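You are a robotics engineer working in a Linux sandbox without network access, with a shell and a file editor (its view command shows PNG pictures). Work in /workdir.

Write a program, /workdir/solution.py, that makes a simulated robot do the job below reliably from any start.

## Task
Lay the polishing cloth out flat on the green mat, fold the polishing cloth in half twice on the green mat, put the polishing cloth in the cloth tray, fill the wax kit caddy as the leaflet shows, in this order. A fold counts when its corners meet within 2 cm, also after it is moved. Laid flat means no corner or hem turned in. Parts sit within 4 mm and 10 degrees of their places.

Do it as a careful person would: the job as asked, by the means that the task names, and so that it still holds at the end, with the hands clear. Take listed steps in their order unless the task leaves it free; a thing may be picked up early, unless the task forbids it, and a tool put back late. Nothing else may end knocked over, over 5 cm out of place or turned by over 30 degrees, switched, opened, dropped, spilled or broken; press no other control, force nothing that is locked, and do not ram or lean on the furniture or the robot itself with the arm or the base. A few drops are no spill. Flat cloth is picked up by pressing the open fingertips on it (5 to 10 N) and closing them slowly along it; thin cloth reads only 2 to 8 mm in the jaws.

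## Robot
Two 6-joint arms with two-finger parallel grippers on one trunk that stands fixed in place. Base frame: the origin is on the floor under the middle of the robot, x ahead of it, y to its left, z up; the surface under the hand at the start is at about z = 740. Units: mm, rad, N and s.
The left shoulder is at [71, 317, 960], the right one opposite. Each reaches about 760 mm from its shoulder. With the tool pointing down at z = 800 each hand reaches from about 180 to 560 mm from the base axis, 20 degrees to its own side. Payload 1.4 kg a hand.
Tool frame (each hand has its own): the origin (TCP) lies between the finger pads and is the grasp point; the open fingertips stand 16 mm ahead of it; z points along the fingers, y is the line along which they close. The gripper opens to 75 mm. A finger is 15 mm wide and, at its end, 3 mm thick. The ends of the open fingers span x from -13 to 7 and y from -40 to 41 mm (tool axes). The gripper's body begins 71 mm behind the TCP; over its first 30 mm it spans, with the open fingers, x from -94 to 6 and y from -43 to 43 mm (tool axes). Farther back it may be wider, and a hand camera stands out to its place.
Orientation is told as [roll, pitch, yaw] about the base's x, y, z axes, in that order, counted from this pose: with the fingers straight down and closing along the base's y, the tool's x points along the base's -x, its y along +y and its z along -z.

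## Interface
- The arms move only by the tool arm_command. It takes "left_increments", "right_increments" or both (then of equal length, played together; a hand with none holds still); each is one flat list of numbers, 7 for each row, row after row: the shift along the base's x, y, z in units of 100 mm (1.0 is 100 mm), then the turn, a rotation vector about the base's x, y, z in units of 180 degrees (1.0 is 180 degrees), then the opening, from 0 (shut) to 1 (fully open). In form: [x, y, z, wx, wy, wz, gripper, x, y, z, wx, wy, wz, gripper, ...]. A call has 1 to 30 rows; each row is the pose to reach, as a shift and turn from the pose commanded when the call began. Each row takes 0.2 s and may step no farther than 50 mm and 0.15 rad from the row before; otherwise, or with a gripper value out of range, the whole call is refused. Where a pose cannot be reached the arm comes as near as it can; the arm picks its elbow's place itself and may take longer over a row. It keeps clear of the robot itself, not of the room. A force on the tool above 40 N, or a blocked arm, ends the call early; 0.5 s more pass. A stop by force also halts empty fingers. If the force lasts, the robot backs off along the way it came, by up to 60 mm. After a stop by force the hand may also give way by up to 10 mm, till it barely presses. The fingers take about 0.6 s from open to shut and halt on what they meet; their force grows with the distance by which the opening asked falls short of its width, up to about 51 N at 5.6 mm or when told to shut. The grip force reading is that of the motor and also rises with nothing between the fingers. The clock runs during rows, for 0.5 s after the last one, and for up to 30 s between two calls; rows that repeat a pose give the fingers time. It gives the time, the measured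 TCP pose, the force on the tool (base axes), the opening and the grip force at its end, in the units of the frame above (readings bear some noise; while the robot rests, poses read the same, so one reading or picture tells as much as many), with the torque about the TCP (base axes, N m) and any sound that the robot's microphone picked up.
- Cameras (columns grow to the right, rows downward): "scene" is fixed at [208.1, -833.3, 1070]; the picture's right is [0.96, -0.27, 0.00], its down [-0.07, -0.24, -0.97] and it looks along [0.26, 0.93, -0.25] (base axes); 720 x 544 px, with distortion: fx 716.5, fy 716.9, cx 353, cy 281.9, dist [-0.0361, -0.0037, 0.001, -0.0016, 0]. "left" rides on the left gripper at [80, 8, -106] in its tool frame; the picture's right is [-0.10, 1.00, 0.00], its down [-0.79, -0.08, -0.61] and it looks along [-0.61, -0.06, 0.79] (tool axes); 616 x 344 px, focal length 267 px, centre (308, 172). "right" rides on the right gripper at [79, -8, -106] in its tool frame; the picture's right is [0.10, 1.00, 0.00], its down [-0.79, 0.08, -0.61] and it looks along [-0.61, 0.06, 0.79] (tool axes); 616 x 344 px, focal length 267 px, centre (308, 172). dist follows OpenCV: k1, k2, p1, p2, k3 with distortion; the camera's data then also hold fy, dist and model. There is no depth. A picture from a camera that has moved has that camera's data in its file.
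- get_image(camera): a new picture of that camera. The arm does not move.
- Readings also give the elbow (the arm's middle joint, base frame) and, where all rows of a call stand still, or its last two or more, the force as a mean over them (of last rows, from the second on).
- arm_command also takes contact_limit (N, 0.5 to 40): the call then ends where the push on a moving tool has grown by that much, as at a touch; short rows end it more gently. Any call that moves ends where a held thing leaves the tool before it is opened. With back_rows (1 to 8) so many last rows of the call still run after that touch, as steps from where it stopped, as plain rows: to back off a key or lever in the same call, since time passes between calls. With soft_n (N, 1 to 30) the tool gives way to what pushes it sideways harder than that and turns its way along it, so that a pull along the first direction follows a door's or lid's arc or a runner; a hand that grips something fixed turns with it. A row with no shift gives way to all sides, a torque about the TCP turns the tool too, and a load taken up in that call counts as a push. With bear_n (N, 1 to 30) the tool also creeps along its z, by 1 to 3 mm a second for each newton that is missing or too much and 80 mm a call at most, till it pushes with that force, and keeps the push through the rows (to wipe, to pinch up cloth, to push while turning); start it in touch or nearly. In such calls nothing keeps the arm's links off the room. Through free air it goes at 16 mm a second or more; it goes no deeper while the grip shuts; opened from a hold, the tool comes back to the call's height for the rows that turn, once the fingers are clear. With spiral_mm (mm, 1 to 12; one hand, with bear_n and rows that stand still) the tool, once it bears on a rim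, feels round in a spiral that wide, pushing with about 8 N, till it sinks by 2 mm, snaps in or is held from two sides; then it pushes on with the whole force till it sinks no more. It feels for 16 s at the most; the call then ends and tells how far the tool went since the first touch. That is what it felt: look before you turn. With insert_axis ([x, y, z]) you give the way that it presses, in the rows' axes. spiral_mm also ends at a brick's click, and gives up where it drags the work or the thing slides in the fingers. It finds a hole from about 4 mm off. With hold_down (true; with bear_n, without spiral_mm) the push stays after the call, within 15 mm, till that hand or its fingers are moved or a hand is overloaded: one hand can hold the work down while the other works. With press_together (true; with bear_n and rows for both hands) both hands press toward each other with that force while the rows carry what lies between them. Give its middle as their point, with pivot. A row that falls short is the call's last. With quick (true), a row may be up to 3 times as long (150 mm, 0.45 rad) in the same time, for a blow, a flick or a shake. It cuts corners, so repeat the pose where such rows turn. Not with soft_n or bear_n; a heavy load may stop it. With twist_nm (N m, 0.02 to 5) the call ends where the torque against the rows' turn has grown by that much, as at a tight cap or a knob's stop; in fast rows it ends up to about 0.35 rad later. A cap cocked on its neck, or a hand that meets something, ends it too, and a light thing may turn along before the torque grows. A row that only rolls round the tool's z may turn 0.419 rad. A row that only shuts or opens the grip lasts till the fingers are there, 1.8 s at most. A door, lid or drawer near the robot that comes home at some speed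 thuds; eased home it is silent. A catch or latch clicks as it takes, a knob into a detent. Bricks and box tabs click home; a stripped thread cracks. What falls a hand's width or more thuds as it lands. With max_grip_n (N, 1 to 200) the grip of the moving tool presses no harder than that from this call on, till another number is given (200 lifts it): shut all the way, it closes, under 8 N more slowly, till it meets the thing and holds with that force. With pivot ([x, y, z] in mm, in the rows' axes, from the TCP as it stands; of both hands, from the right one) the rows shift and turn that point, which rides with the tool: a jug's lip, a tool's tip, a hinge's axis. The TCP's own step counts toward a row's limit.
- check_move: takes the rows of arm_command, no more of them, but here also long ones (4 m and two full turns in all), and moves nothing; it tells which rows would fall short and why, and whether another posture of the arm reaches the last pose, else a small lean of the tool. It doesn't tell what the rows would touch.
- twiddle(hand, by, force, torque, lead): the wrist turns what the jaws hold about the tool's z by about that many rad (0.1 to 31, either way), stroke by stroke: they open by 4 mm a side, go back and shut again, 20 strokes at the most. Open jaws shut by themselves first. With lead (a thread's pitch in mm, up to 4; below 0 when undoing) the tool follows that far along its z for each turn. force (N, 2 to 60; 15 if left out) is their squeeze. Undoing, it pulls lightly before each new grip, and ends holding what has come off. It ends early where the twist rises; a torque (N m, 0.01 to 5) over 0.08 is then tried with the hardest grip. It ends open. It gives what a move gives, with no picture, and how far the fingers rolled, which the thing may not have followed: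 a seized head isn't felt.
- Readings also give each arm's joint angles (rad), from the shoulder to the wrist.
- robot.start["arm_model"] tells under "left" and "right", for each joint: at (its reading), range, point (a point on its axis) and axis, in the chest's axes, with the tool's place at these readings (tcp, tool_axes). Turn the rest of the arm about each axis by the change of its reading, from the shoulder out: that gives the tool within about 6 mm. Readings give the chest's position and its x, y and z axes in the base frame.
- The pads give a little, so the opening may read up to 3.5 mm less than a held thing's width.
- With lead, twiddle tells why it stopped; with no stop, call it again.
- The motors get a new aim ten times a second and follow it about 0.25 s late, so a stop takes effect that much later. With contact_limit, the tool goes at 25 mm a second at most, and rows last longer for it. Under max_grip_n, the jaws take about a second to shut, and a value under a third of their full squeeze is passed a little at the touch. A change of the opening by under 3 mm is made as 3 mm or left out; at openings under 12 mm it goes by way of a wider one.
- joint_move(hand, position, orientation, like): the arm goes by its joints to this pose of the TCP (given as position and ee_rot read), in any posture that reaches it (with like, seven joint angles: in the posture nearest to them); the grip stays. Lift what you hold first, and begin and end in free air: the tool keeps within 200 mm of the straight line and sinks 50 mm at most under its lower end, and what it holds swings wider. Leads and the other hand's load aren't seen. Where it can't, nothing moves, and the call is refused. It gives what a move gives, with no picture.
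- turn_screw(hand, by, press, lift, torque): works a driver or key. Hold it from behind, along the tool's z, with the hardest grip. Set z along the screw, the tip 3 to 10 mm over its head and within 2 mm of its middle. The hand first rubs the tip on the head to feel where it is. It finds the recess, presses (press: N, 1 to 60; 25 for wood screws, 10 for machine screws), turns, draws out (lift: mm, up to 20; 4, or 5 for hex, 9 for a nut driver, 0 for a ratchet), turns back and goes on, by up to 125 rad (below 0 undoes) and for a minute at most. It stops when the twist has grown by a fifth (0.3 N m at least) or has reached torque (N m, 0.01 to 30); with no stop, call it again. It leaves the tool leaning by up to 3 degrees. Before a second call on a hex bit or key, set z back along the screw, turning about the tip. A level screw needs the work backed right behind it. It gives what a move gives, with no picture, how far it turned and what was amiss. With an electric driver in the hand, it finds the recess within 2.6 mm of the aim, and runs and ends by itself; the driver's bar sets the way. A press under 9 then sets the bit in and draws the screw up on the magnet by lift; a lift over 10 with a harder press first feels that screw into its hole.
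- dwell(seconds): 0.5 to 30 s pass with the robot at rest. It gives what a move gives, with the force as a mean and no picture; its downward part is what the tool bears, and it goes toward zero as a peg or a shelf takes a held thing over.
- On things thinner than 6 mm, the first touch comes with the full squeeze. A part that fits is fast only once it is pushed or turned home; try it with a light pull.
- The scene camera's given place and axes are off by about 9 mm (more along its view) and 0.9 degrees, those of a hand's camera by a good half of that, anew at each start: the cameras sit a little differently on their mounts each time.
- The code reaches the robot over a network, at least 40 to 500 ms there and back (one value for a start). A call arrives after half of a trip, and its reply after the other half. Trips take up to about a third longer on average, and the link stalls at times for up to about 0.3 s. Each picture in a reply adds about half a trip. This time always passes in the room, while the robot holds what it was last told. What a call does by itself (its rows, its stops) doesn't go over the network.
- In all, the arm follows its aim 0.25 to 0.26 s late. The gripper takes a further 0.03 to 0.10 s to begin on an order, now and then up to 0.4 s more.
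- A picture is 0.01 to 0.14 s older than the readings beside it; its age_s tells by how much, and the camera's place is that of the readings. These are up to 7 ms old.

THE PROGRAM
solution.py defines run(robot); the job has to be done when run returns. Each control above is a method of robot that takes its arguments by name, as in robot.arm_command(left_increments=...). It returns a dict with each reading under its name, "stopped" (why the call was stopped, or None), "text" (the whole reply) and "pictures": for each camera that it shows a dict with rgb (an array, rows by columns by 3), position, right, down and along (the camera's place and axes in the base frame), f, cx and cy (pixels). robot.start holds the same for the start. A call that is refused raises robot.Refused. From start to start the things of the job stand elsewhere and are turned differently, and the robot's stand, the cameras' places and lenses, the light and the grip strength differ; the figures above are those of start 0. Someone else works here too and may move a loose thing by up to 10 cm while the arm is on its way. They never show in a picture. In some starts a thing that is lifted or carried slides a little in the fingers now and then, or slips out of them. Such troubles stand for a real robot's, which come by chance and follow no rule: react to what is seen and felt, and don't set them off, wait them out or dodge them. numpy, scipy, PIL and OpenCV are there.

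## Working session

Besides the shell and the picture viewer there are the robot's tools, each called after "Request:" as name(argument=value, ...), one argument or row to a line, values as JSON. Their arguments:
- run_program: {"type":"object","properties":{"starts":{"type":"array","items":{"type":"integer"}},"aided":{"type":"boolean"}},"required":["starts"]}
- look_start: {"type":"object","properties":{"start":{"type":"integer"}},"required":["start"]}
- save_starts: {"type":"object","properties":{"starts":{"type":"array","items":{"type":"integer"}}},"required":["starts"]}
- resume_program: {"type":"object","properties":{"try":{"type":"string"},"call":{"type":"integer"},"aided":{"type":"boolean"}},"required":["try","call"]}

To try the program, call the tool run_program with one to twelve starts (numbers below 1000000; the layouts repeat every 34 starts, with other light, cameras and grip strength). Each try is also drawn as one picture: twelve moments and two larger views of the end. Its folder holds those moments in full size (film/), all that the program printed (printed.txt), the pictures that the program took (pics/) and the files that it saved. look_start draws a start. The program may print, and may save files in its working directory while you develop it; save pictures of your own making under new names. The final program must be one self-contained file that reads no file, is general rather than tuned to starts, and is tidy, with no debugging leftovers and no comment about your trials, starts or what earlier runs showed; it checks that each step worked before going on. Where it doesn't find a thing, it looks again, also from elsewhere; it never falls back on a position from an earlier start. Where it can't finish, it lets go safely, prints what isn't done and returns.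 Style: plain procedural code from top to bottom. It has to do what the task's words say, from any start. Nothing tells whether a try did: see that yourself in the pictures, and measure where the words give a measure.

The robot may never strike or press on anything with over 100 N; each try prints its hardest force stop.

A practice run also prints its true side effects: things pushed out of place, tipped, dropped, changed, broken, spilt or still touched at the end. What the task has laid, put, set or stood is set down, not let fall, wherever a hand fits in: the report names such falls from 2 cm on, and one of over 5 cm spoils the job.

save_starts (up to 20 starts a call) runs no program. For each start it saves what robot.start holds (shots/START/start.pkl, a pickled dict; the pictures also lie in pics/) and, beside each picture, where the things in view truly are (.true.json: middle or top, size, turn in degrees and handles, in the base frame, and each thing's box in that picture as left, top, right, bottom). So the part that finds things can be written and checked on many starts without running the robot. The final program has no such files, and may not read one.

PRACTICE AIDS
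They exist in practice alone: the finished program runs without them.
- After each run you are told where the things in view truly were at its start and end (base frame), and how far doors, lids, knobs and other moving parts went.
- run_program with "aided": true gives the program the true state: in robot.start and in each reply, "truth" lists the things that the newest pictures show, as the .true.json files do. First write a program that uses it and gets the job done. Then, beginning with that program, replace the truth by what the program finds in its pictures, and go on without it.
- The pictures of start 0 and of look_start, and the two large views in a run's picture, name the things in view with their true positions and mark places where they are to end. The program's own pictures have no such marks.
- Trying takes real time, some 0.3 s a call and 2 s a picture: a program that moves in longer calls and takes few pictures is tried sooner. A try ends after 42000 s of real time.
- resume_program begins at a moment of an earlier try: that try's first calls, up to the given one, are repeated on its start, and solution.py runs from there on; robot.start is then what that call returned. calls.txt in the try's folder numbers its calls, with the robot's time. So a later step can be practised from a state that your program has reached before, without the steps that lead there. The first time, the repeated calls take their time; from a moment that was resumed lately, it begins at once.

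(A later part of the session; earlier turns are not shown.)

```bash
cd /workdir; tail -n +935 runs/037_start15/log.txt | grep -v "rows to\|caddy points" | cut -c1-190 | head -90
```

```text
 954.7  4861    part detailing brush [(0.54, [240.0, 437.0], 744, 1.0), (0.53, [240.0, 437.0], 744, 1.0), (0.13, [223.0, 428.0], 816, -0.55)]
 954.7  4861 MISSING []
 954.7  4861 GRIP detailing brush cost inf ('tilt', -35, 'clear', 79)
 954.7  4862 GRIP detailing brush cost inf ('tilt', -35, 'clear', 79)
 954.7  4862 TAKEN detailing brush False
 954.7  4862 FAILED detailing brush None 74.9
 960.5  4878   picture 179 left MB 330 ('BRUSH', [-3.3, 0.5], [748.0, 873.0], 'tilt', 0)
 960.5  4878     mat points 84 of 86 rms 0.11 surprise 1.1 shift [-0.1  0.1 -0. ] turn [ 0.  -0.1 -0.1]
 962.1  4883   picture 180 left MB 330 ('BRUSH', [-3.3, 0.5], [748.0, 873.0], 'tilt', 0)
 962.1  4883     mat points 95 of 98 rms 0.11 surprise 1.1 shift [ 0.1  0.4 -0.1] turn [ 0.1 -0.   0. ]
 962.1  4884    leaning brush match -0.07 lean 48.8 [ -3.2 -43.4]
 962.1  4884    part detailing brush [(0.85, [239.0, 437.0], 744, 1.0), (0.14, [210.0, 424.0], 830, -0.67), (0.0, [661.0, 669.0], 748, 1.0)]
 962.1  4884 MISSING []
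 962.1  4885 GRIP detailing brush cost inf ('tilt', -35, 'clear', 79)
 962.1  4886 GRIP detailing brush cost inf ('tilt', -35, 'clear', 79)
 962.1  4886 TAKEN detailing brush False
 962.1  4886 FAILED detailing brush None 74.9
 966.6  4898   picture 181 left MB 330 ('BRUSH', [-3.3, 0.5], [748.0, 873.0], 'tilt', 0)
 966.6  4898     mat points 79 of 81 rms 0.09 surprise 1.0 shift [-0.   0.2 -0.1] turn [ 0.1 -0.1 -0.1]
 968.4  4903   picture 182 left MB 330 ('BRUSH', [-3.3, 0.5], [748.0, 873.0], 'tilt', 0)
 968.4  4903     mat points 84 of 87 rms 0.10 surprise 0.8 shift [-0.1 -0.1  0. ] turn [-0.  -0.  -0.1]
 968.4  4904    leaning brush match -0.17 lean 52.6 [ -3.1 -48. ]
 968.4  4905    part detailing brush [(0.66, [239.0, 437.0], 744, 1.0), (-0.05, [77.0, 458.0], 737, 0.13), (-0.05, [98.0, 354.0], 744, 0.07)]
 968.4  4905 MISSING []
 968.4  4906 GRIP detailing brush cost inf ('tilt', -35, 'clear', 79)
 968.4  4906 GRIP detailing brush cost inf ('tilt', -35, 'clear', 79)
 968.4  4906 TAKEN detailing brush False
 968.4  4906 FAILED detailing brush None 74.9
 973.7  4920   picture 183 left MB 330 ('BRUSH', [-3.3, 0.5], [748.0, 873.0], 'tilt', 0)
 973.7  4920     mat points 102 of 106 rms 0.12 surprise 0.8 shift [-0.   0.2 -0.1] turn [ 0.1 -0.  -0.1]
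 975.3  4925   picture 184 left MB 330 ('BRUSH', [-3.3, 0.5], [748.0, 873.0], 'tilt', 0)
 975.3  4925     mat points 84 of 87 rms 0.11 surprise 0.5 shift [ 0.   0.1 -0. ] turn [ 0.  -0.  -0.1]
 975.3  4925    leaning brush match -0.94 lean 20.2 [18.6  5.5]
 975.3  4926    part detailing brush [(0.8, [238.0, 437.0], 744, 1.0), (-0.05, [80.0, 421.0], 741, 0.1), (-0.34, [166.0, 435.0], 762, -0.09)]
 975.3  4926 MISSING []
 975.3  4926 GRIP detailing brush cost inf ('tilt', -35, 'clear', 79)
 975.3  4927 GRIP detailing brush cost inf ('tilt', -35, 'clear', 79)
 975.3  4927 TAKEN detailing brush False
 975.3  4927 FAILED detailing brush None 74.9
 979.3  4936   picture 185 left MB 330 ('BRUSH', [-3.3, 0.5], [748.0, 873.0], 'tilt', 0)
 979.3  4936     mat points 46 of 46 rms 0.09 surprise 1.0 shift [-0.1 -0.   0. ] turn [-0.  -0.1 -0.1]
 980.9  4941   picture 186 left MB 330 ('BRUSH', [-3.3, 0.5], [748.0, 873.0], 'tilt', 0)
 980.9  4941     mat points 115 of 119 rms 0.12 surprise 1.0 shift [-0.   0.4 -0.1] turn [ 0.1 -0.  -0. ]
 980.9  4941    leaning brush match -0.93 lean 32.7 [12.2 26.4]
 980.9  4942    part detailing brush [(0.82, [239.0, 436.0], 744, 1.0), (-0.02, [315.0, 456.0], 684, 0.59), (-0.05, [386.0, 544.0], 734, 0.16)]
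 980.9  4942 MISSING []
 980.9  4943 GRIP detailing brush cost inf ('tilt', -35, 'clear', 79)
 980.9  4943 GRIP detailing brush cost inf ('tilt', -35, 'clear', 79)
 980.9  4943 TAKEN detailing brush False
 980.9  4943 FAILED detailing brush None 74.9
 985.0  4953   picture 187 left MB 330 ('BRUSH', [-3.3, 0.5], [748.0, 873.0], 'tilt', 0)
 985.0  4953     mat points 81 of 83 rms 0.10 surprise 0.8 shift [ 0.   0.3 -0.1] turn [ 0.1 -0.  -0. ]
 986.9  4958   picture 188 left MB 330 ('BRUSH', [-3.3, 0.5], [748.0, 873.0], 'tilt', 0)
 986.9  4958     mat points 87 of 90 rms 0.10 surprise 0.8 shift [-0.1 -0.2  0. ] turn [-0.1  0.  -0.1]
 986.9  4959    leaning brush match -0.70 lean 23.3 [-18.   12.7]
 986.9  4960    part detailing brush [(0.7, [237.0, 436.0], 744, 1.0), (-0.05, [144.0, 300.0], 752, 0.0), (-0.18, [294.0, 319.0], 744, 0.07)]
 986.9  4960 MISSING []
 986.9  4961 GRIP detailing brush cost inf ('tilt', -35, 'clear', 79)
 986.9  4962 GRIP detailing brush cost inf ('tilt', -35, 'clear', 79)
 986.9  4962 TAKEN detailing brush False
 986.9  4962 FAILED detailing brush None 74.9
 992.5  4974   picture 189 left MB 330 ('BRUSH', [-3.3, 0.5], [748.0, 873.0], 'tilt', 0)
 992.5  4974     mat points 105 of 109 rms 0.11 surprise 1.0 shift [-0.1  0.1 -0.1] turn [ 0.  -0.  -0.1]
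 994.0  4978   picture 190 left MB 330 ('BRUSH', [-3.3, 0.5], [748.0, 873.0], 'tilt', 0)
 994.0  4978     mat points 96 of 101 rms 0.11 surprise 0.5 shift [ 0.  -0.1  0. ] turn [-0.  -0.  -0.1]
 994.0  4979    leaning brush match -0.94 lean 29.7 [17.8 15.8]
 994.0  4980    part detailing brush [(0.79, [238.0, 437.0], 744, 1.0), (-0.05, [88.0, 354.0], 771, -0.17), (-0.24, [231.0, 427.0], 805, -0.46)]
 994.0  4980 MISSING []
 994.0  4980 GRIP detailing brush cost inf ('tilt', -35, 'clear', 79)
 994.0  4981 GRIP detailing brush cost inf ('tilt', -35, 'clear', 79)
 994.0  4981 TAKEN detailing brush False
 994.0  4981 FAILED detailing brush None 74.9
 998.3  4991   picture 191 left MB 330 ('BRUSH', [-3.3, 0.5], [748.0, 873.0], 'tilt', 0)
 998.3  4991     mat points 54 of 54 rms 0.09 surprise 0.5 shift [-0.   0.1 -0.1] turn [ 0.1 -0.  -0. ]
 999.9  4995   picture 192 left MB 330 ('BRUSH', [-3.3, 0.5], [748.0, 873.0], 'tilt', 0)
 999.9  4995     mat points 125 of 131 rms 0.10 surprise 0.7 shift [-0.1  0.2 -0.1] turn [ 0.1  0.  -0.1]
 999.9  4996    leaning brush match 0.00 lean 53.8 [-21.8 -39.8]
 999.9  4996    part detailing brush [(0.71, [239.0, 437.0], 744, 1.0), (0.0, [593.0, 627.0], 748, 1.0), (-0.06, [307.0, 504.0], 761, -0.08)]
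 999.9  4996 MISSING []
 999.9  4997 GRIP detailing brush cost inf ('tilt', -35, 'clear', 79)
 999.9  4997 GRIP detailing brush cost inf ('tilt', -35, 'clear', 79)
 999.9  4997 TAKEN detailing brush False
 999.9  4997 FAILED detailing brush None 74.9
 999.9  4997 CRASH Traceback (most recent call last):
  File "solution.py", line 2974, in run
    fill_caddy()
    ~~~~~~~~~~^^
  File "solution.py", line 2817, in fill_caddy
    put_in(BRUSH)
    ~~~~~~^^^^^^^
```

```bash
cd /workdir; sed -n 900,936p runs/037_start15/log.txt | grep -v "caddy points" | cut -c1-190; for s in 18 26 22 1 28; do echo == $s; grep -n -E "SEATED|leaning brush|TAKEN det|part detailing" runs/037_start$s/log.txt | cut -c1-150 | head -16; done
```

```text
 922.4  4746   picture 170 left MB 330 ('BRUSH', [-3.3, 0.5], [748.0, 873.0], 'tilt', 0)
 922.4  4747 HELD waxing pad match 0.85 foot shift [ 1.4 -0.2  0.6] along -1.2 turn [-0.1  0.4  0.1]
 924.7  4755   left 5 rows to [567.3 466.6 834.9] off [-0.4  1.1  2.5] F [-12.4, -2.4, -0.3] w 16.6  
 924.7  4755 SINK waxing pad foot [-4.6  2.7] z 783.0 lean [ 9.5 -5.5]
 929.1  4776   left 19 rows to [556.6 467.2 809.3] off [ 1.9  4.2 -3.9] F [11.4, 3.2, -2.1] w 16.6  
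 929.1  4776 SINK waxing pad foot [-4.9  2.1] z 750.0 lean [ 9.5 -5.5]
 930.5  4783   left 4 rows to [556.6 467.2 794.9] off [2.  4.7 8.1] F [6.9, 2.1, 6.2] w 17.0  
 930.5  4783 SINK waxing pad foot [-4.5  2.7] z 747.6 lean [ 9.5 -5.5]
 930.5  4785   picture 171 left MB 330 ('BRUSH', [-3.3, 0.5], [748.0, 873.0], 'tilt', 0)
 930.5  4785 HELD waxing pad match 0.83 foot shift [ 2.6 -0.4 -0.3] along -0.9 turn [-0.3  1.4  0.2]
 930.5  4785 LOW waxing pad [-4.2  3.1] 747.5631090491222
 933.6  4797   left 9 rows to [558.3 472.2 802.4] off [ 0.8 -0.3  0.8] F [0.1, -0.5, -0.2] w 42.9  
 935.5  4802   left 6 rows to [562.  469.6 857.4] off [-2.2 -1.4 -7.9] F [-4.8, -1.0, -1.3] w 42.9  
 935.5  4803   picture 172 left MB 330 ('BRUSH', [-3.3, 0.5], [748.0, 873.0], 'tilt', 0)
 935.5  4804 SEATED waxing pad match 0.87 off [-2.3 -1.1  1.1]
 935.5  4805   picture 173 left MB 330 ('BRUSH', [-3.3, 0.5], [748.0, 873.0], 'tilt', 0)
 941.1  4818   left 20 rows to [484.7 498.6 935.9] off [-0.8  0.3 -4.1] F [4.2, 1.0, -0.4] w 74.9  
 941.1  4820   picture 174 left MB 330 ('BRUSH', [-3.3, 0.5], [748.0, 873.0], 'tilt', 0)
 941.1  4820    solid ['brown'] [214.3 406.2] yaw -5.2 match -0.02 area 1.98
 943.1  4825   left 4 rows to [544.4 576.6 974.1] off [-2.  -0.2  1.1] F [-4.6, -3.2, -1.2] w 74.9  
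 943.1  4826   picture 175 left MB 330 ('BRUSH', [-3.3, 0.5], [748.0, 873.0], 'tilt', 0)
 943.1  4826     caddy share 0.75
 949.4  4842   left 26 rows to [513.6 448.9 947.3] off [-0.8  0.2  2. ] F [-10.7, -3.2, -3.2] w 74.9  
 949.4  4843   picture 176 left MB 330 ('BRUSH', [-3.3, 0.5], [748.0, 873.0], 'tilt', 0)
 949.4  4844    solid ['brown'] [573.4 754.3] yaw 145.1 match 0.92 area 1.57
 952.3  4851   left 8 rows to [ 299.9  500.1 1040.6] off [ 0.2 -0.1 -2.3] F [2.0, 5.1, 1.9] w 74.9  
 952.3  4852   picture 177 left MB 330 ('BRUSH', [-3.3, 0.5], [748.0, 873.0], 'tilt', 0)
 952.3  4852     mat points 40 of 42 rms 0.07 surprise 0.8 shift [-0.1 -0.2  0.1] turn [-0.1 -0.  -0.1]
 954.7  4857   left 7 rows to [ 408.9  423.4 1053.3] off [-1.2 -0.5  0.7] F [-1.1, -0.1, -1.1] w 74.9  
 954.7  4859   picture 178 left MB 330 ('BRUSH', [-3.3, 0.5], [748.0, 873.0], 'tilt', 0)
 954.7  4859     mat points 130 of 134 rms 0.12 surprise 0.7 shift [-0.1  0.2 -0.1] turn [ 0.1  0.  -0.1]
 954.7  4859    leaning brush match 0.00 lean 25.2 [19.  13.3]
 954.7  4861    part detailing brush [(0.54, [240.0, 437.0], 744, 1.0), (0.53, [240.0, 437.0], 744, 1.0), (0.13, [223.0, 428.0], 816, -0.55)]
 954.7  4861 MISSING []
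== 18
49:  50.5   113    part detailing brush [(0.87, [219.0, 237.0], 744, 1.0), (0.87, [219.0, 237.0], 744, 1.0)]
637: 721.4  4050    part detailing brush [(0.76, [220.0, 236.0], 744, 1.0), (0.69, [220.0, 236.0], 744, 1.0)]
698: 772.7  4203 SEATED polish bottle match 0.84 off [-1.6 -1.1 -3. ]
735: 800.6  4302 SEATED glass rinse bottle match 0.79 off [-0.7 -1.  -3.6]
829: 875.5  4596 SEATED tire gel bottle match 0.87 off [-3.9 -1.4  0.6]
843: 886.1  4628 TAKEN detailing brush True
889: 920.7  4761 SEATED detailing brush match 0.85 off [-3.  -0.   1.2]
927: 950.0  4864 SEATED car wax tin match 0.91 off [-0.5  1.8  5.3]
972: 991.0  5001 SEATED buffing pad match 0.91 off [-3.3  1.6  5.3]
1018:1039.6  5175 SEATED waxing pad match 0.86 off [-1.8  1.4  3.8]
1035:1059.2  5234    leaning brush match 0.86 lean 2.6 [0.1 1.7]
1036:1059.2  5235    part detailing brush [(0.77, [248.0, 403.0], 744, 1.0), (0.77, [248.0, 404.0], 744, 1.0), (0.77, [244.0, 403.0], 748, 1.0)]
1052:1075.0  5285 TAKEN detailing brush True
1109:1127.4  5483    leaning brush match 0.80 lean 3.4 [-0.7 -1.9]
1110:1127.4  5484    part detailing brush [(0.83, [246.0, 401.0], 744, 1.0), (0.82, [245.0, 401.0], 744, 1.0), (0.82, [244.0, 401.0], 748, 1.0)]
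1126:1141.9  5529 TAKEN detailing brush True
== 26
48:  54.8   128    part detailing brush [(0.83, [228.0, 221.0], 744, 1.0), (0.79, [228.0, 221.0], 744, 1.0)]
528: 666.6  4690    part detailing brush [(0.79, [226.0, 220.0], 744, 1.0), (0.76, [227.0, 220.0], 744, 1.0)]
583: 710.7  4842 SEATED polish bottle match 0.79 off [ 2.2 -2.1  4.3]
622: 743.8  4946 SEATED glass rinse bottle match 0.21 off [-0.4 -2.2 -4.6]
628: 747.1  4954 SEATED glass rinse bottle match 0.40 off [-0.6 -2.2 -1.1]
629: 747.1  4954 SEATED glass rinse bottle match 0.43 off [ 0.2 -1.8 -2.4]
635: 752.3  4967 SEATED glass rinse bottle match 0.68 off [-0.7 -1.6  1.7]
704: 819.4  5186 SEATED tire gel bottle match 0.30 off [-1.6 -3.  -1.8]
710: 823.1  5197 SEATED tire gel bottle match 0.30 off [-1.2 -2.5  1.8]
711: 823.1  5197 SEATED tire gel bottle match 0.30 off [-1.1 -2.   2. ]
717: 828.7  5213 SEATED tire gel bottle match 0.87 off [-3.1 -1.9  3. ]
731: 841.6  5251 TAKEN detailing brush True
769: 868.5  5349 SEATED detailing brush match 0.79 off [-1.6 -0.1 -0.7]
811: 915.3  5516 SEATED car wax tin match 0.79 off [-2.   1.2 -2.2]
851: 955.9  5668 SEATED buffing pad match 0.92 off [-4.2  0.2  0.8]
912:1027.4  5932 SEATED waxing pad match 0.49 off [-3.6  1.  -1.6]
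== 22
55:  53.3   124    part detailing brush [(0.71, [240.0, 149.0], 744, 1.0), (0.7, [239.0, 149.0], 744, 1.0), (0.67, [237.0, 149.0], 744, 1.0)]
744: 827.7  5144    part detailing brush [(0.78, [238.0, 150.0], 744, 1.0)]
821: 888.5  5372 SEATED polish bottle match 0.76 off [-2.   3.5  3.3]
863: 922.3  5486 SEATED glass rinse bottle match 0.86 off [-2.6 -0.2  1.5]
905: 955.9  5621 SEATED tire gel bottle match 0.87 off [-4.2 -1.5  0.1]
919: 966.9  5656 TAKEN detailing brush True
965:1000.0  5789 SEATED detailing brush match 0.82 off [-2.  -0.6  4. ]
1008:1037.2  5906 SEATED car wax tin match 0.94 off [-3.9 -1.5  2.4]
1042:1064.2  6005 SEATED buffing pad match 0.91 off [-3.1 -2.5  2.1]
1081:1100.5  6155 SEATED waxing pad match 0.89 off [-1.1 -0.9  2.6]
1099:1116.5  6204    leaning brush match 0.81 lean 1.5 [ 1.5 -0. ]
1100:1116.5  6205    part detailing brush [(0.84, [126.0, 264.0], 744, 1.0), (0.83, [122.0, 265.0], 744, 1.0), (0.83, [122.0, 265.0], 748, 1.0)]
1116:1132.2  6248 TAKEN detailing brush True
1169:1175.9  6396    leaning brush match 0.83 lean 3.3 [ 1.4 -0.3]
1170:1175.9  6397    part detailing brush [(0.84, [122.0, 264.0], 748, 1.0), (0.83, [121.0, 264.0], 744, 1.0), (0.58, [118.0, 263.0], 770, 1.0)]
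1186:1190.1  6441 TAKEN detailing brush True
== 1
45:  50.1   117    part detailing brush [(0.74, [246.0, 276.0], 744, 1.0)]
69:  71.9   192    part detailing brush [(0.73, [237.0, 276.0], 744, 1.0)]
125: 117.2   333 SEATED polish bottle match 0.77 off [-0.5 -0.8  0.2]
178: 162.0   474 SEATED glass rinse bottle match 0.89 off [-0.1  0.1  0. ]
222: 204.1   613 SEATED tire gel bottle match 0.84 off [-0.6 -0.2  2.2]
240: 218.5   654 TAKEN detailing brush True
286: 259.8   785 SEATED detailing brush match 0.88 off [-2.   2.   2.7]
325: 294.7   889 SEATED car wax tin match 0.93 off [-4.4 -1.   3. ]
362: 328.5   994 SEATED buffing pad match 0.90 off [-3.2  2.5  2.9]
399: 370.1  1123 SEATED waxing pad match 0.90 off [-1.3  1.8  1.1]
416: 390.5  1175    leaning brush match 0.88 lean 2.4 [-1.1  0.2]
417: 390.5  1176    part detailing brush [(0.9, [123.0, 288.0], 744, 1.0), (0.89, [121.0, 288.0], 744, 1.0), (0.89, [120.0, 289.0], 748, 1.0)]
432: 408.6  1224 TAKEN detailing brush True
484: 467.5  1403    leaning brush match 0.84 lean 5.5 [-1.9 -0.2]
485: 467.5  1404    part detailing brush [(0.88, [118.0, 291.0], 744, 1.0), (0.83, [118.0, 291.0], 748, 1.0), (0.5, [114.0, 292.0], 770, 1.0)]
504: 487.4  1458 TAKEN detailing brush True
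== 28
47:  49.1   114    part detailing brush [(0.75, [301.0, 203.0], 744, 1.0), (0.54, [307.0, 199.0], 744, 1.0)]
528: 652.3  4090    part detailing brush [(0.71, [301.0, 203.0], 744, 1.0), (-0.22, [368.0, 213.0], 744, 1.0)]
595: 706.3  4251 SEATED polish bottle match 0.84 off [ 0.5 -2.3 -3.7]
634: 737.3  4348 SEATED glass rinse bottle match 0.77 off [-1.3 -0.  -1.2]
677: 773.4  4482 SEATED tire gel bottle match 0.86 off [-2.9  0.9  0.7]
696: 788.9  4529 TAKEN detailing brush True
742: 831.2  4682 SEATED detailing brush match 0.78 off [-0.8 -1.4  3.4]
780: 862.7  4789 SEATED car wax tin match 0.95 off [-3.9 -0.2  1.3]
815: 893.7  4895 SEATED buffing pad match 0.91 off [-3.6  4.5  3.1]
852: 935.5  5028 SEATED waxing pad match 0.89 off [-2.2  0.3  2.1]
869: 957.5  5087    leaning brush match 0.84 lean 1.9 [1.7 1.1]
870: 957.5  5089    part detailing brush [(0.83, [139.0, 316.0], 744, 1.0), (0.79, [140.0, 316.0], 744, 1.0), (0.73, [137.0, 316.0], 748, 1.0)]
886: 973.6  5135 TAKEN detailing brush True
943:1033.6  5343    leaning brush match 0.82 lean 4.7 [-2.2 -1.9]
944:1033.6  5343    part detailing brush [(0.83, [134.0, 320.0], 748, 1.0), (0.81, [135.0, 321.0], 744, 1.0), (0.38, [130.0, 319.0], 770, 1.0)]
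960:1049.6  5388 TAKEN detailing brush True
```

```bash
cd /workdir; sed -n '/^def caddy_outline/,/^def register_on_caddy/p' src/p7_kit_sight.py; sed -n '/^def hole_of/,/^def survey_kit/p' src/p7_kit_sight.py; sed -n '/^def register(/,/^def /p' src/p3_sight.py; sed -n '/^def find_solid/,/^def /p' src/p7_kit_sight.py
```

```text
def caddy_outline(view):
    """Points on the holes' rims and on the caddy's outline as the view has it, each with a point on its lighter side."""
    points, lighter = [], []
    for x, y, radius in (part["hole"] for part in KIT.values()):
        out = heading(np.linspace(0, 2 * np.pi, int(1.2 * radius) + 6, endpoint=False))
        points.append(at_height((x, y) + radius * out, CADDY_TOP))
        lighter.append(out)
    for out in heading(np.arange(4) * np.pi / 2):
        reach, width = np.abs(out) @ CADDY_HALF, np.abs(across(out)) @ CADDY_HALF
        side = reach * out + np.arange(6 - width, width - 5, 7.0)[:, None] * across(out)
        points.append(at_height(side, TABLE_Z if to_local("caddy", view["place"]) @ out > reach else CADDY_TOP))
        lighter.append(np.tile(out, (len(side), 1)))
    points, lighter = np.vstack(points), np.vstack(lighter)
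    return [at_height(from_local("caddy", points[:, :2] + shift), points[:, 2]) for shift in (0, lighter)]


def caddy_edges(view, reach):
    """The caddy's outline points for which the picture has an edge within reach, that edge's pixels and normals, and their share."""
    points, beside = caddy_outline(view)
    shown = sees(view, points) & ~behind_parts(view, unit(points - view["place"]))
    points, beside = points[shown], beside[shown]
    pixels = project(view, points)
    along = unit(project(view, points + np.cross(UP, beside - points)) - pixels)
    normals = across(along) * np.sign(np.sum(across(along) * (project(view, beside) - pixels), 1))[:, None]
    steps = np.arange(-reach - 1, reach + 1.01, 0.25)
    shade = np.log(sample(view["soft"], pixels[:, None] + steps[:, None] * normals[:, None]).sum(-1))
    rise = shade[:, 8:] - shade[:, :-8]
    pixels = pixels + steps[4:-4][np.argmax(rise - 0.004 * np.abs(steps[4:-4]), 1)][:, None] * normals
    brown = np.maximum(*[sample(colour_shares(view)["brown"], pixels + step * normals) for step in (-2.5, 2.5)])
    found = (rise.max(1) > 0.1) & (brown > 0.5)
    return points[found], pixels[found], normals[found], found.sum() / max(len(found), 60)


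def register_on_caddy(view, least=0.43, reach=6):
def hole_of(name):
    return from_local("caddy", KIT[name]["hole"][:2])


def note_caddy():
    state["fixtures"]["caddy"] = (at_height(errors_of("caddy"), (TABLE_Z + CADDY_TOP) / 2), turn(2, errors_of("caddy")[2]),
                                  np.r_[CADDY_HALF, (CADDY_TOP - TABLE_Z) / 2])
    for name in state["seated"]:
        note_part(name, at_height(hole_of(name), HOLE_FLOOR))


def find_caddy(views):
    """Search the pictures for the caddy; its holes tell which way round it stands."""
    pose = find_solid(views, ["brown"], box_corners(CADDY_HALF, CADDY_TOP), colour_peaks(views, "brown", CADDY_TOP, 66, 6), np.arange(0, 180, 15) * DEG)
    if pose is None:
        return False
    tried = []
    for view, yaw in itertools.product(views, (0, np.pi)):
        place_target("caddy", pose + (0, 0, yaw), (5, 5, 2 * DEG))
        note_caddy()
        tried.append((len(caddy_edges(view, 3)[0]), yaw, view))
    for _, yaw, view in sorted(tried, key=lambda trial: -trial[0])[:4]:
        place_target("caddy", pose + (0, 0, yaw), (5, 5, 2 * DEG))
        note_caddy()
        if register_on_caddy(view, 0.6):
            return True
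    return False


def survey_kit(names, caddy, middle, half, fallen=False):
def register(view, target, misfit, gates):
    """Fit a picture's camera to the edges of the mat or the caddy, and learn from the correction.

    misfit(view) gives each edge point's distance, in pixels, from the target's nearest edge.
    """
    slopes = camera_slopes(view, target)
    jitter = np.diag(np.r_[np.full(3, 0.7), np.full(3, 0.15 * DEG)] ** 2)
    root = np.linalg.cholesky(slopes @ state["doubt"] @ slopes.T + jitter)

    def moved(numbers):
        change = root @ numbers
        return dict(view, place=view["place"] + change[:3], axes=spun(change[3:]) @ view["axes"])

    numbers = np.zeros(6)
    for gate in gates:
        near = np.abs(misfit(moved(numbers))) < gate
        if near.sum() < 40:
            return False
        weight = min(1.0, np.sqrt(60 / near.sum())) / max(0.4, gate / 8)

        def residuals(numbers):
            miss = np.clip(misfit(moved(numbers))[near], -2 * gate, 2 * gate)
            return np.r_[weight * miss / np.sqrt(1 + (3 * miss / gate) ** 2) ** 0.5, numbers]

        fit = least_squares(residuals, numbers, method="lm", max_nfev=80)
        numbers = fit.x
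    log("   ", target, "points", near.sum(), "of", len(near), "rms %.2f" % np.std(misfit(moved(numbers))[near]), "surprise %.1f" % length(numbers), "shift", (root @ numbers)[:3], "turn", (root @ numbers)[3:] / DEG)  #DEV
    if length(numbers) > 9:
        return False
    seen = fit.jac[:-6] @ np.linalg.inv(root)
    basis, triangle = np.linalg.qr(seen)
    before = errors_of(target).copy()
    learn(triangle @ slopes, triangle @ root @ numbers - basis.T @ fit.fun[:-6], triangle @ jitter @ triangle.T + np.eye(6))
    fitted, after = moved(numbers), errors_of(target)
    swing = turn(2, after[2] - before[2])
    view["place"] = at_height(after, 0) + swing @ (fitted["place"] - at_height(before, 0))
    view["axes"] = swing @ fitted["axes"]
    return True


def place_target(target, pose, spread):
def find_solid(views, colours, corners, places, yaws):
    """Place and turn of a convex thing of these colours, searched from some places and turns on; or None."""
    maps = [np.float32((2 * sum(colour_shares(view)[colour] for colour in colours) - 0.8) * view["free"])[::2, ::2] for view in views]

    def cover(poses):
        total, area = np.zeros(len(poses)), np.zeros(len(poses))
        points = at_height(poses, 0)[:, None] + corners @ np.swapaxes(turn(2, poses[:, 2]), 1, 2)
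        for view, values in zip(views, maps):
            depth = (points - view["place"]) @ view["axes"][:, 2]
            for index, pixels in enumerate(project(view, points) / 2):
                if depth[index].min() > 40:
                    mask = cv2.fillConvexPoly(np.zeros(values.shape, np.uint8), cv2.convexHull(np.int32(pixels * 16)), 1, shift=4)
                    pixel_area = (2 * depth[index].mean() / view["f"]) ** 2
                    total[index] += pixel_area * cv2.mean(values, mask)[0] * cv2.countNonZero(mask)
                    area[index] += pixel_area * cv2.countNonZero(mask & view["free"][::2, ::2])
        return total, area

    size, starts = length(corners[:, :2]).max(), np.array([(*xy, yaw + errors_of("mat")[2]) for xy in places for yaw in yaws])
    if not len(starts):
        return None
    start = starts[np.argmax(cover(starts)[0])]
    pose = start + best_fit(lambda changes: cover(start + changes)[0], (size / 6, size / 6, 10 * DEG), 9, 40)
    total, area = cover(pose[None])
    log("   solid", colours, to_local("mat", pose), "yaw %.1f" % (pose[2] / DEG), "match %.2f" % (total / area)[0], "area %.2f" % (area[0] / size ** 2))  #DEV
    return pose if total > 0.45 * area and area > 1.5 * size ** 2 else None


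def find_tray(views):
```

```bash
cd /workdir; cat dev/load.py; cat dev/v11.py; cat src/x_dev.py; cat dev/e24.py
```

```text
import sys,os,pickle,glob,time; sys.path.insert(0,'/workdir'); os.chdir('/tmp')
import solution as S
from solution import *
np.set_printoptions(precision=1,suppress=True,linewidth=200)
def load(path):
    d=pickle.load(open(path if path.startswith('/') else '/workdir/runs/'+path+'/views.pkl','rb'))
    state.clear(); state.update(d); state['pictures']=d['views']; state['t0']=time.time()
    state.setdefault('load',{}); state.setdefault('seated',[]); state.setdefault('hints',{})
    if any('rgb' not in v for v in d['views']):
        files=sorted(glob.glob('/workdir/runs/'+path+'/pics/*_[lr]*.png'),key=lambda f:int(os.path.basename(f).split('_')[0])); table={}
        for f in files:
            im=cv2.imread(f)[:,:,::-1]; table[int(im.sum())]=im
        for v in d['views']:
            if 'rgb' not in v: v['rgb']=np.ascontiguousarray(table.get(v['sum'],np.zeros((344,616,3),np.uint8)))
    for v in d['views']: v['soft']=cv2.GaussianBlur(v['rgb'].astype(np.float32),(0,0),0.8)+4
    for v in d['views']:
        if 'free' not in v:
            v['free']=free_pixels(v['hand'],v['opening'])
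            if 'other' in v:
                px=table_grid((0,0),v['free'].shape[::-1],1)
                v['free'][behind_arm(v['place'],v['place']+rays(v,px),OTHER[v['hand']],v['other'])]=0
    return d['views']
def show(ims,cols,name='m',scale=1):
    ims=[np.ascontiguousarray(i if i.ndim==3 else np.dstack([i]*3)).astype(np.uint8) for i in ims]
    H=max(i.shape[0] for i in ims); W=max(i.shape[1] for i in ims)
    ims=[np.pad(i,((0,H-i.shape[0]),(0,W-i.shape[1]),(0,0))) for i in ims]
    ims+=[ims[0]*0]*(-len(ims)%cols)
    im=np.vstack([np.hstack(ims[k:k+cols]) for k in range(0,len(ims),cols)])
    if scale!=1: im=cv2.resize(im,None,fx=scale,fy=scale,interpolation=cv2.INTER_AREA if scale<1 else cv2.INTER_CUBIC)
    cv2.imwrite(f'/workdir/view/{name}.png',im[:,:,::-1])
def label(im,text):
    im=np.ascontiguousarray(im.astype(np.uint8)); cv2.putText(im,str(text),(3,14),0,0.5,(0,0,0),3); cv2.putText(im,str(text),(3,14),0,0.5,(255,255,0),1); return im
def ortho(vs,cell=1.0,half=(230,280),z=MAT_Z+2):
    vs=vs if isinstance(vs,list) else [vs]
    m=errors_of('mat')
    x,y=np.meshgrid(np.arange(half[0],-half[0],-cell),np.arange(half[1],-half[1],-cell),indexing='ij')
    P=at_height(np.stack([x+m[0],y+m[1]],-1),z)
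    im=np.zeros(x.shape+(3,),np.uint8)
    for v in vs[::-1]:
        ok=sees(v,P); im[ok]=sample(v['rgb'],np.clip(project(v,P),-9,9999))[ok]
    def pix(xy): 
        xy=np.asarray(xy)[...,:2]; return np.stack([(half[1]-(xy[...,1]-m[1]))/cell,(half[0]-(xy[...,0]-m[0]))/cell],-1).round().astype(np.int32)
    return im,pix
def tp(p): return tuple(int(a) for a in p)
def mat_offset(run):
    import json,re
    s=int(run.split('start')[1].split('/')[0])%34
    T={0:(440,100),1:(490,-200),2:(340,150),3:(440,150),4:(390,-100),5:(390,100),6:(340,0),7:(440,150),8:(490,-100),9:(440,0),10:(440,50),11:(390,100),12:(440,-150),13:(390,150),14:(490,-100),15:(340,100),16:(340,100),17:(440,0),18:(390,0),19:(440,100),20:(490,-100),21:(490,-100),22:(440,250),23:(390,0),24:(440,150),25:(440,150),26:(440,-50),27:(490,0),28:(440,-150),29:(490,-100),30:(490,-100),31:(390,0),32:(390,-100),33:(390,-100)}
    c=np.array(T[s],float)
    return lambda xy: from_local('mat',np.asarray(xy,float)[...,:2]-c)
# python3 v11.py RUN start n1,n2,.. cols scale [x0 x1 y0 y1]: whole pictures
from load import *
V=load(f'{sys.argv[1]}_start{sys.argv[2]}'); c=list(map(int,sys.argv[6:10])) if len(sys.argv)>6 else [0,616,0,344]
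show([label(V[int(n)-1]['rgb'][c[2]:c[3],c[0]:c[1]].copy(),f"{n} {V[int(n)-1].get('tag','')}") for n in sys.argv[3].split(',')],int(sys.argv[4]),'m',float(sys.argv[5]))
def dump(name="views"):
    keep = [{k: v for k, v in view.items() if k not in ("soft", "shares", "rgb", "free")} for view in state["pictures"]]
    pickle.dump({"views": keep, **{k: v for k, v in state.items() if k not in ("robot", "pictures", "reading")}, "reading": {k: v for k, v in state["reading"].items() if k != "pictures"}}, open(name + ".pkl", "wb"))


def truth(name, cam="scene"):
    r = state["robot"].get_image(camera=cam)
    for t in r.get("truth", []):
        if t["name"] == name:
            return t


def layout():
    if "layout" in state:
        return state["layout"]
    things = {t["name"]: t for t in state["robot"].start.get("truth", [])}
    return min(LAYOUTS, key=lambda s: sum(length(np.array(things[k]["centre"][:2]) - v) for k, v in LAYOUTS[s].items() if k in things))


def from_true(xy):
    return from_local("mat", np.asarray(xy, float)[..., :2] - LAYOUTS[layout()]["cloth tray"] - (0, 355))


def true_room():
    x, y, yaw = errors_of("mat")
    state["parts"] = {}
    for name in KIT:
        note_part(name, at_height(from_true(LAYOUTS[layout()][name]), 744 if "brush" in name else 740))
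    state["fixtures"]["tray"] = (at_height(from_local("mat", (0, -355)), 754), turn(2, yaw), np.array([128, 113, 14.0]))
    state["fixtures"]["leaflet"] = (np.array([x + 228 + 65 + 40, y - 30, 872 - 20]), turn(1, 0.46), np.array([45, 260, 150.0]))


def cloth_truth(tag="", cams=("scene", "right", "left")):
    t = None
    for cam in cams * ("truth" in state["robot"].start):
        t = t or truth("polishing cloth", cam)
    if t is None:
        return None
    c = np.array(t["own_corners"])
    log("TRUTH", tag, np.c_[c[:, :2] - LAYOUTS[layout()]["cloth tray"] - (0, 355), c[:, 2] - 743].astype(int).tolist(), "open", t["lies_open"], "top", t["top_z"] - 743, "sides", length(c - np.roll(c, -1, 0)).round(), "diag", length(c[:2] - c[2:]).round(), "spread %.1f" % length(c[:, None] - c).max())
    state.setdefault("truths", []).append((len(state["pictures"]), tag, t))
    return t




def watched():
    things = {t["name"]: t for t in state.get("truth", [])}
    if "wax kit caddy" in things:
        state["true caddy"] = things["wax kit caddy"]
    if BRUSH in things and "true caddy" in state:
        c, b = state["true caddy"], things[BRUSH]
        local = (np.array(b["centre"][:2]) - c["centre"][:2]) @ turn(2, c["yaw"] * DEG)[:2, :2]
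        local = min((local, -local), key=lambda v: length(v - (88, 30))) - (88, 30)
        if length(local) < 40:
            return "BRUSH", local.round(1).tolist(), b["foot_top_z"], "tilt", b["tilt"]
    return ""
def run(robot):
    wake(robot)
    state.update(cap=3900, lenient=True)
    try:
        survey_room(calibrate())
        log("layout", layout())
        try:
            put_cloth_away()
        except GiveUp as e:
            log("GIVEUP", e)
            put_down()
        dump()
        if time.time() - state["t0"] < 5400:
            fill_caddy()
            log("FILLED")
        for hand in HANDS:
            park(hand)
    except Exception:
        log("CRASH", traceback.format_exc())
    finally:
        dump()
```

```bash
cd /workdir/dev; python3 v11.py 037 15 173,174,175,176 2 1.0
```

```text
(no output)
```

View /workdir/view/m.png

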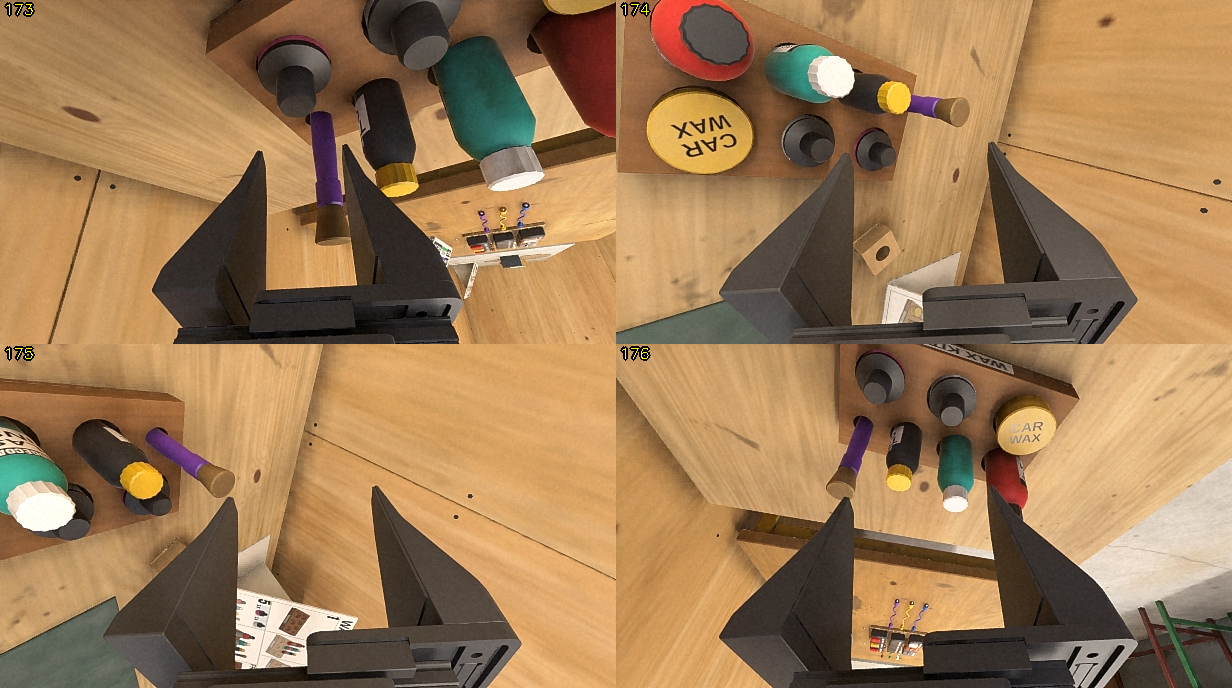

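```bash
cd /workdir; for s in 15 18 26 22 1 28 32; do echo "== $s"; awk '/SEATED waxing/{f=1} f&&/picture/{n++; if(n<=5) print}' runs/037_start$s/log.txt | cut -c1-120; grep -B12 -m1 "SEATED detailing" runs/037_start$s/log.txt | grep picture | tail -1 | cut -c1-120; done; sed -n '/^def fit_part/,/^def note_part/p' src/p7_kit_sight.py
```

```text
== 15
 935.5  4805   picture 173 left MB 330 ('BRUSH', [-3.3, 0.5], [748.0, 873.0], 'tilt', 0)
 941.1  4820   picture 174 left MB 330 ('BRUSH', [-3.3, 0.5], [748.0, 873.0], 'tilt', 0)
 943.1  4826   picture 175 left MB 330 ('BRUSH', [-3.3, 0.5], [748.0, 873.0], 'tilt', 0)
 949.4  4843   picture 176 left MB 330 ('BRUSH', [-3.3, 0.5], [748.0, 873.0], 'tilt', 0)
 952.3  4852   picture 177 left MB 330 ('BRUSH', [-3.3, 0.5], [748.0, 873.0], 'tilt', 0)
 827.6  4398   picture 155 left MB 330 ('BRUSH', [-3.3, 0.5], [748.0, 873.0], 'tilt', 0)
== 18
1039.6  5177   picture 162 left MB 298 ('BRUSH', [-2.7, -1.2], [748.0, 873.0], 'tilt', 0)
1043.0  5186   picture 163 left MB 298 ('BRUSH', [-2.7, -1.2], [748.0, 873.0], 'tilt', 0)
1048.3  5201   picture 164 left MB 298 ('BRUSH', [-2.7, -1.2], [748.0, 873.0], 'tilt', 0)
1054.7  5219   picture 165 left MB 298 ('BRUSH', [-2.7, -1.2], [748.0, 873.0], 'tilt', 0)
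1057.6  5228   picture 166 left MB 298 ('BRUSH', [-2.7, -1.2], [748.0, 873.0], 'tilt', 0)
 920.7  4760   picture 142 left MB 298 ('BRUSH', [-2.7, -1.2], [748.0, 873.0], 'tilt', 0)
== 26
1027.4  5934   picture 158 left MB 280 ('BRUSH', [2.7, -0.1], [748.0, 873.0], 'tilt', 0)
1031.0  5943   picture 159 left MB 280 ('BRUSH', [2.7, -0.1], [748.0, 873.0], 'tilt', 0)
1036.2  5958   picture 160 left MB 280 ('BRUSH', [2.7, -0.1], [748.0, 873.0], 'tilt', 0)
1036.2  5960   picture 161 left MB 280 ('BRUSH', [2.7, -0.1], [748.0, 873.0], 'tilt', 0)
1040.3  5971   picture 162 left MB 280 ('BRUSH', [2.7, -0.1], [748.0, 873.0], 'tilt', 0)
 868.5  5349   picture 134 left MB 280 ('BRUSH', [1.4, 0.4], [748.0, 873.0], 'tilt', 0)
== 22
1100.5  6157   picture 187 left MB 295 ('BRUSH', [0.1, -1.5], [748.0, 873.0], 'tilt', 0)
1103.0  6164   picture 188 left MB 295 ('BRUSH', [0.1, -1.5], [748.0, 873.0], 'tilt', 0)
1106.0  6173   picture 189 left MB 295 ('BRUSH', [0.1, -1.5], [748.0, 873.0], 'tilt', 0)
1111.6  6188   picture 190 left MB 295 ('BRUSH', [0.1, -1.5], [748.0, 873.0], 'tilt', 0)
1114.8  6197   picture 191 left MB 295 ('BRUSH', [0.1, -1.5], [748.0, 873.0], 'tilt', 0)
1000.0  5789   picture 167 left MB 295 ('BRUSH', [0.2, -0.5], [748.0, 873.0], 'tilt', 0)
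== 1
 370.1  1125   picture 68 left MB 280 ('BRUSH', [-2.6, -0.9], [748.0, 873.0], 'tilt', 0)
 374.5  1134   picture 69 left MB 280 ('BRUSH', [-2.6, -0.9], [748.0, 873.0], 'tilt', 0)
 377.7  1142   picture 70 left MB 280 ('BRUSH', [-2.6, -0.9], [748.0, 873.0], 'tilt', 0)
 384.8  1158   picture 71 left MB 280 ('BRUSH', [-2.6, -0.9], [748.0, 873.0], 'tilt', 0)
 388.4  1168   picture 72 left MB 280 ('BRUSH', [-2.6, -0.9], [748.0, 873.0], 'tilt', 0)
 259.8   785   picture 50 left MB 280 ('BRUSH', [-1.1, -2.3], [748.0, 873.0], 'tilt', 0)
== 28
 935.5  5030   picture 155 left MB 328 ('BRUSH', [1.3, -0.2], [748.0, 873.0], 'tilt', 0)
 939.3  5039   picture 156 left MB 328 ('BRUSH', [1.3, -0.2], [748.0, 873.0], 'tilt', 0)
 942.1  5047   picture 157 left MB 328 ('BRUSH', [1.3, -0.2], [748.0, 873.0], 'tilt', 0)
 947.9  5062   picture 158 left MB 328 ('BRUSH', [1.3, -0.2], [748.0, 873.0], 'tilt', 0)
 951.1  5071   picture 159 left MB 328 ('BRUSH', [1.3, -0.2], [748.0, 873.0], 'tilt', 0)
 831.2  4682   picture 137 left MB 328 ('BRUSH', [1.3, -0.2], [748.0, 873.0], 'tilt', 0)
== 32
 955.8  5065   picture 169 left MB 330 ('BRUSH', [-4.2, 3.3], [748.0, 873.0], 'tilt', 0)
 958.8  5073   picture 170 left MB 330 ('BRUSH', [-4.2, 3.3], [748.0, 873.0], 'tilt', 0)
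 964.1  5087   picture 171 left MB 330 ('BRUSH', [-4.2, 3.3], [748.0, 873.0], 'tilt', 0)
 969.7  5104   picture 172 left MB 330 ('BRUSH', [-4.2, 3.3], [748.0, 873.0], 'tilt', 0)
 975.0  5119   picture 173 left MB 330 ('BRUSH', [-4.2, 3.3], [748.0, 873.0], 'tilt', 0)
 800.8  4511   picture 141 left MB 330 ('BRUSH', [-1.0, -0.5], [748.0, 873.0], 'tilt', 0)
def fit_part(views, name, foot, axis, shifts, turns=(), most=1500, pivot=None):
    """The pose near a guess at which a part fits the pictures best, and how well, from -1 to 1.

    shifts and turns are the vectors by which the guess may be off; it turns about the part's grip, or about the pivot's height.
    """
    shifts, turns, pivot = np.reshape(shifts, (-1, 3)), np.reshape(turns, (-1, 3)), pivot or KIT[name]["grip"][0]
    patches = [part_patch(view, name, foot, axis, 8 + 2 * length(shifts).max() + 150 * length(turns).max(initial=0), most) for view in views]
    patches = [patch for patch in patches if len(patch[1])]

    def poses(numbers):
        axes = spun(numbers[:, len(shifts):] @ turns) @ axis
        return foot + numbers[:, :len(shifts)] @ shifts + pivot * (axis - axes), axes

    def score(numbers):
        total = -2.0 * np.sum(numbers ** 2, 1)
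        for place, ways, votes, area in patches:
            gaps, bands = band_gaps(place, ways, name, *poses(numbers))
            total += area * np.sum((gaps < 0) * votes[bands, np.arange(len(ways))], 1)
        return total

    feet, axes = poses(best_fit(score, np.ones(len(shifts) + len(turns)), 5 + len(shifts) + len(turns), 20 + 10 * len(shifts))[None])
    whole, own, halo = np.zeros(2), np.zeros(2), np.zeros(2)
    telling = np.array([band[3] == bands_of(name)[0][3] for band in bands_of(name)])
    for place, ways, votes, area in patches:
        gaps, bands = (result[0] for result in band_gaps(place, ways, name, feet, axes))
        inside, ring = (gaps < 0) * votes[bands, np.arange(len(ways))], (gaps > 3) & (gaps < 8)
        whole += area * np.sum([inside, np.abs(inside)], 1)
        own += area * np.sum([inside, np.abs(inside)] * telling[bands], 1)
        halo += area * np.sum([ring & (votes[0] > 0.6), ring], 1)
    match = min(whole[0] / (whole[1] + 150), own[0] / (own[1] + 50) + 0.3 + (bands_of(name)[0][3] == "grey")) - halo[0] / (halo[1] + 1)
    return feet[0], axes[0], match


def note_part(name, foot, axis=UP):
```

```bash
cd /workdir; grep -E "picture|SEATED|TAKEN|leaning|FILLED|LOW|caddy share" runs/037_start32/log.txt | awk '/SEATED detailing/{f=1} f' | cut -c1-125 | awk '{k=$0; sub(/.*BRUSH/,"",k); if ($3=="picture" && k==last) next; if($3=="picture") last=k; print}' | head -60
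```

```text
 800.8  4511 SEATED detailing brush match 0.86 off [-3.5  0.1  3.2]
 803.9  4521   picture 142 left MB 330 ('BRUSH', [-1.0, -0.5], [748.0, 873.0], 'tilt', 0)
 812.0  4548   picture 143 left MB 330 ('BRUSH', [2.0, -1.1], [790.0, 916.0], 'tilt', 2)
 812.0  4549 TAKEN detailing brush True
 813.5  4555   picture 144 left MB 330 ('BRUSH', [-1.4, -2.4], [799.0, 924.0], 'tilt', 1)
 813.5  4555     caddy share 0.89
 821.5  4588   picture 145 left MB 330 ('BRUSH', [2.0, -1.1], [748.0, 873.0], 'tilt', 0)
 821.5  4588 LOW detailing brush [-4.1  1.4] 749.8735817592952
 821.5  4588     caddy share 0.92
 825.9  4607   picture 146 left MB 330 ('BRUSH', [-2.5, 1.9], [748.0, 874.0], 'tilt', 2)
 830.2  4621   picture 147 left MB 330 ('BRUSH', [-3.3, 3.1], [748.0, 873.0], 'tilt', 0)
 830.2  4622     caddy share 0.82
 831.9  4627     caddy share 0.85
 831.9  4627 SEATED detailing brush match 0.88 off [ 0.1 -2.3  2.6]
 843.7  4665 TAKEN car wax tin True
 853.6  4703     caddy share 0.86
 866.6  4756   picture 154 left MB 330 ('BRUSH', [-4.2, 3.3], [748.0, 873.0], 'tilt', 0)
 866.6  4757 LOW car wax tin [-2.2  2.2] 749.2121591149332
 871.3  4772 SEATED car wax tin match 0.94 off [-3.5  2.6 -0.2]
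 886.0  4817 TAKEN buffing pad True
 890.9  4836     caddy share 0.86
 900.1  4873     caddy share 0.88
 908.0  4906 LOW buffing pad [-9.4  4.7] 748.6427530849649
 912.9  4923     caddy share 0.87
 912.9  4923 SEATED buffing pad match 0.89 off [-2.9  0.4  2.7]
 926.4  4962 TAKEN waxing pad True
 936.4  4997     caddy share 0.67
 951.2  5051 LOW waxing pad [-4.7 -0.9] 749.6663483958273
 955.8  5064     caddy share 0.68
 955.8  5064 SEATED waxing pad match 0.88 off [-1.8  0.8 -1.2]
 958.8  5073     caddy share 0.77
 969.7  5104     caddy share 0.81
 969.7  5104 SEATED detailing brush match 0.89 off [ 3.1 -2.6  1. ]
 983.2  5144   picture 174 left MB 330 ('BRUSH', [-6.0, 4.7], [802.0, 928.0], 'tilt', 1)
 983.2  5144 TAKEN detailing brush True
 984.6  5150   picture 175 left MB 330 ('BRUSH', [-0.9, 4.6], [797.0, 923.0], 'tilt', 1)
 984.6  5150     caddy share 0.72
 992.6  5185   picture 176 left MB 330 ('BRUSH', [2.2, -0.1], [748.0, 873.0], 'tilt', 1)
 992.6  5186 LOW detailing brush [-3.8  0.4] 747.6960230419866
 996.9  5206   picture 177 left MB 330 ('BRUSH', [-1.5, 1.7], [748.0, 873.0], 'tilt', 0)
1001.4  5223   picture 178 left MB 330 ('BRUSH', [-1.3, 2.7], [748.0, 873.0], 'tilt', 0)
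1003.5  5230     caddy share 0.70
1012.3  5256     caddy share 0.84
1012.3  5256 SEATED detailing brush match 0.89 off [-0.1 -1.7  1.7]
1012.3  5256 FILLED
```

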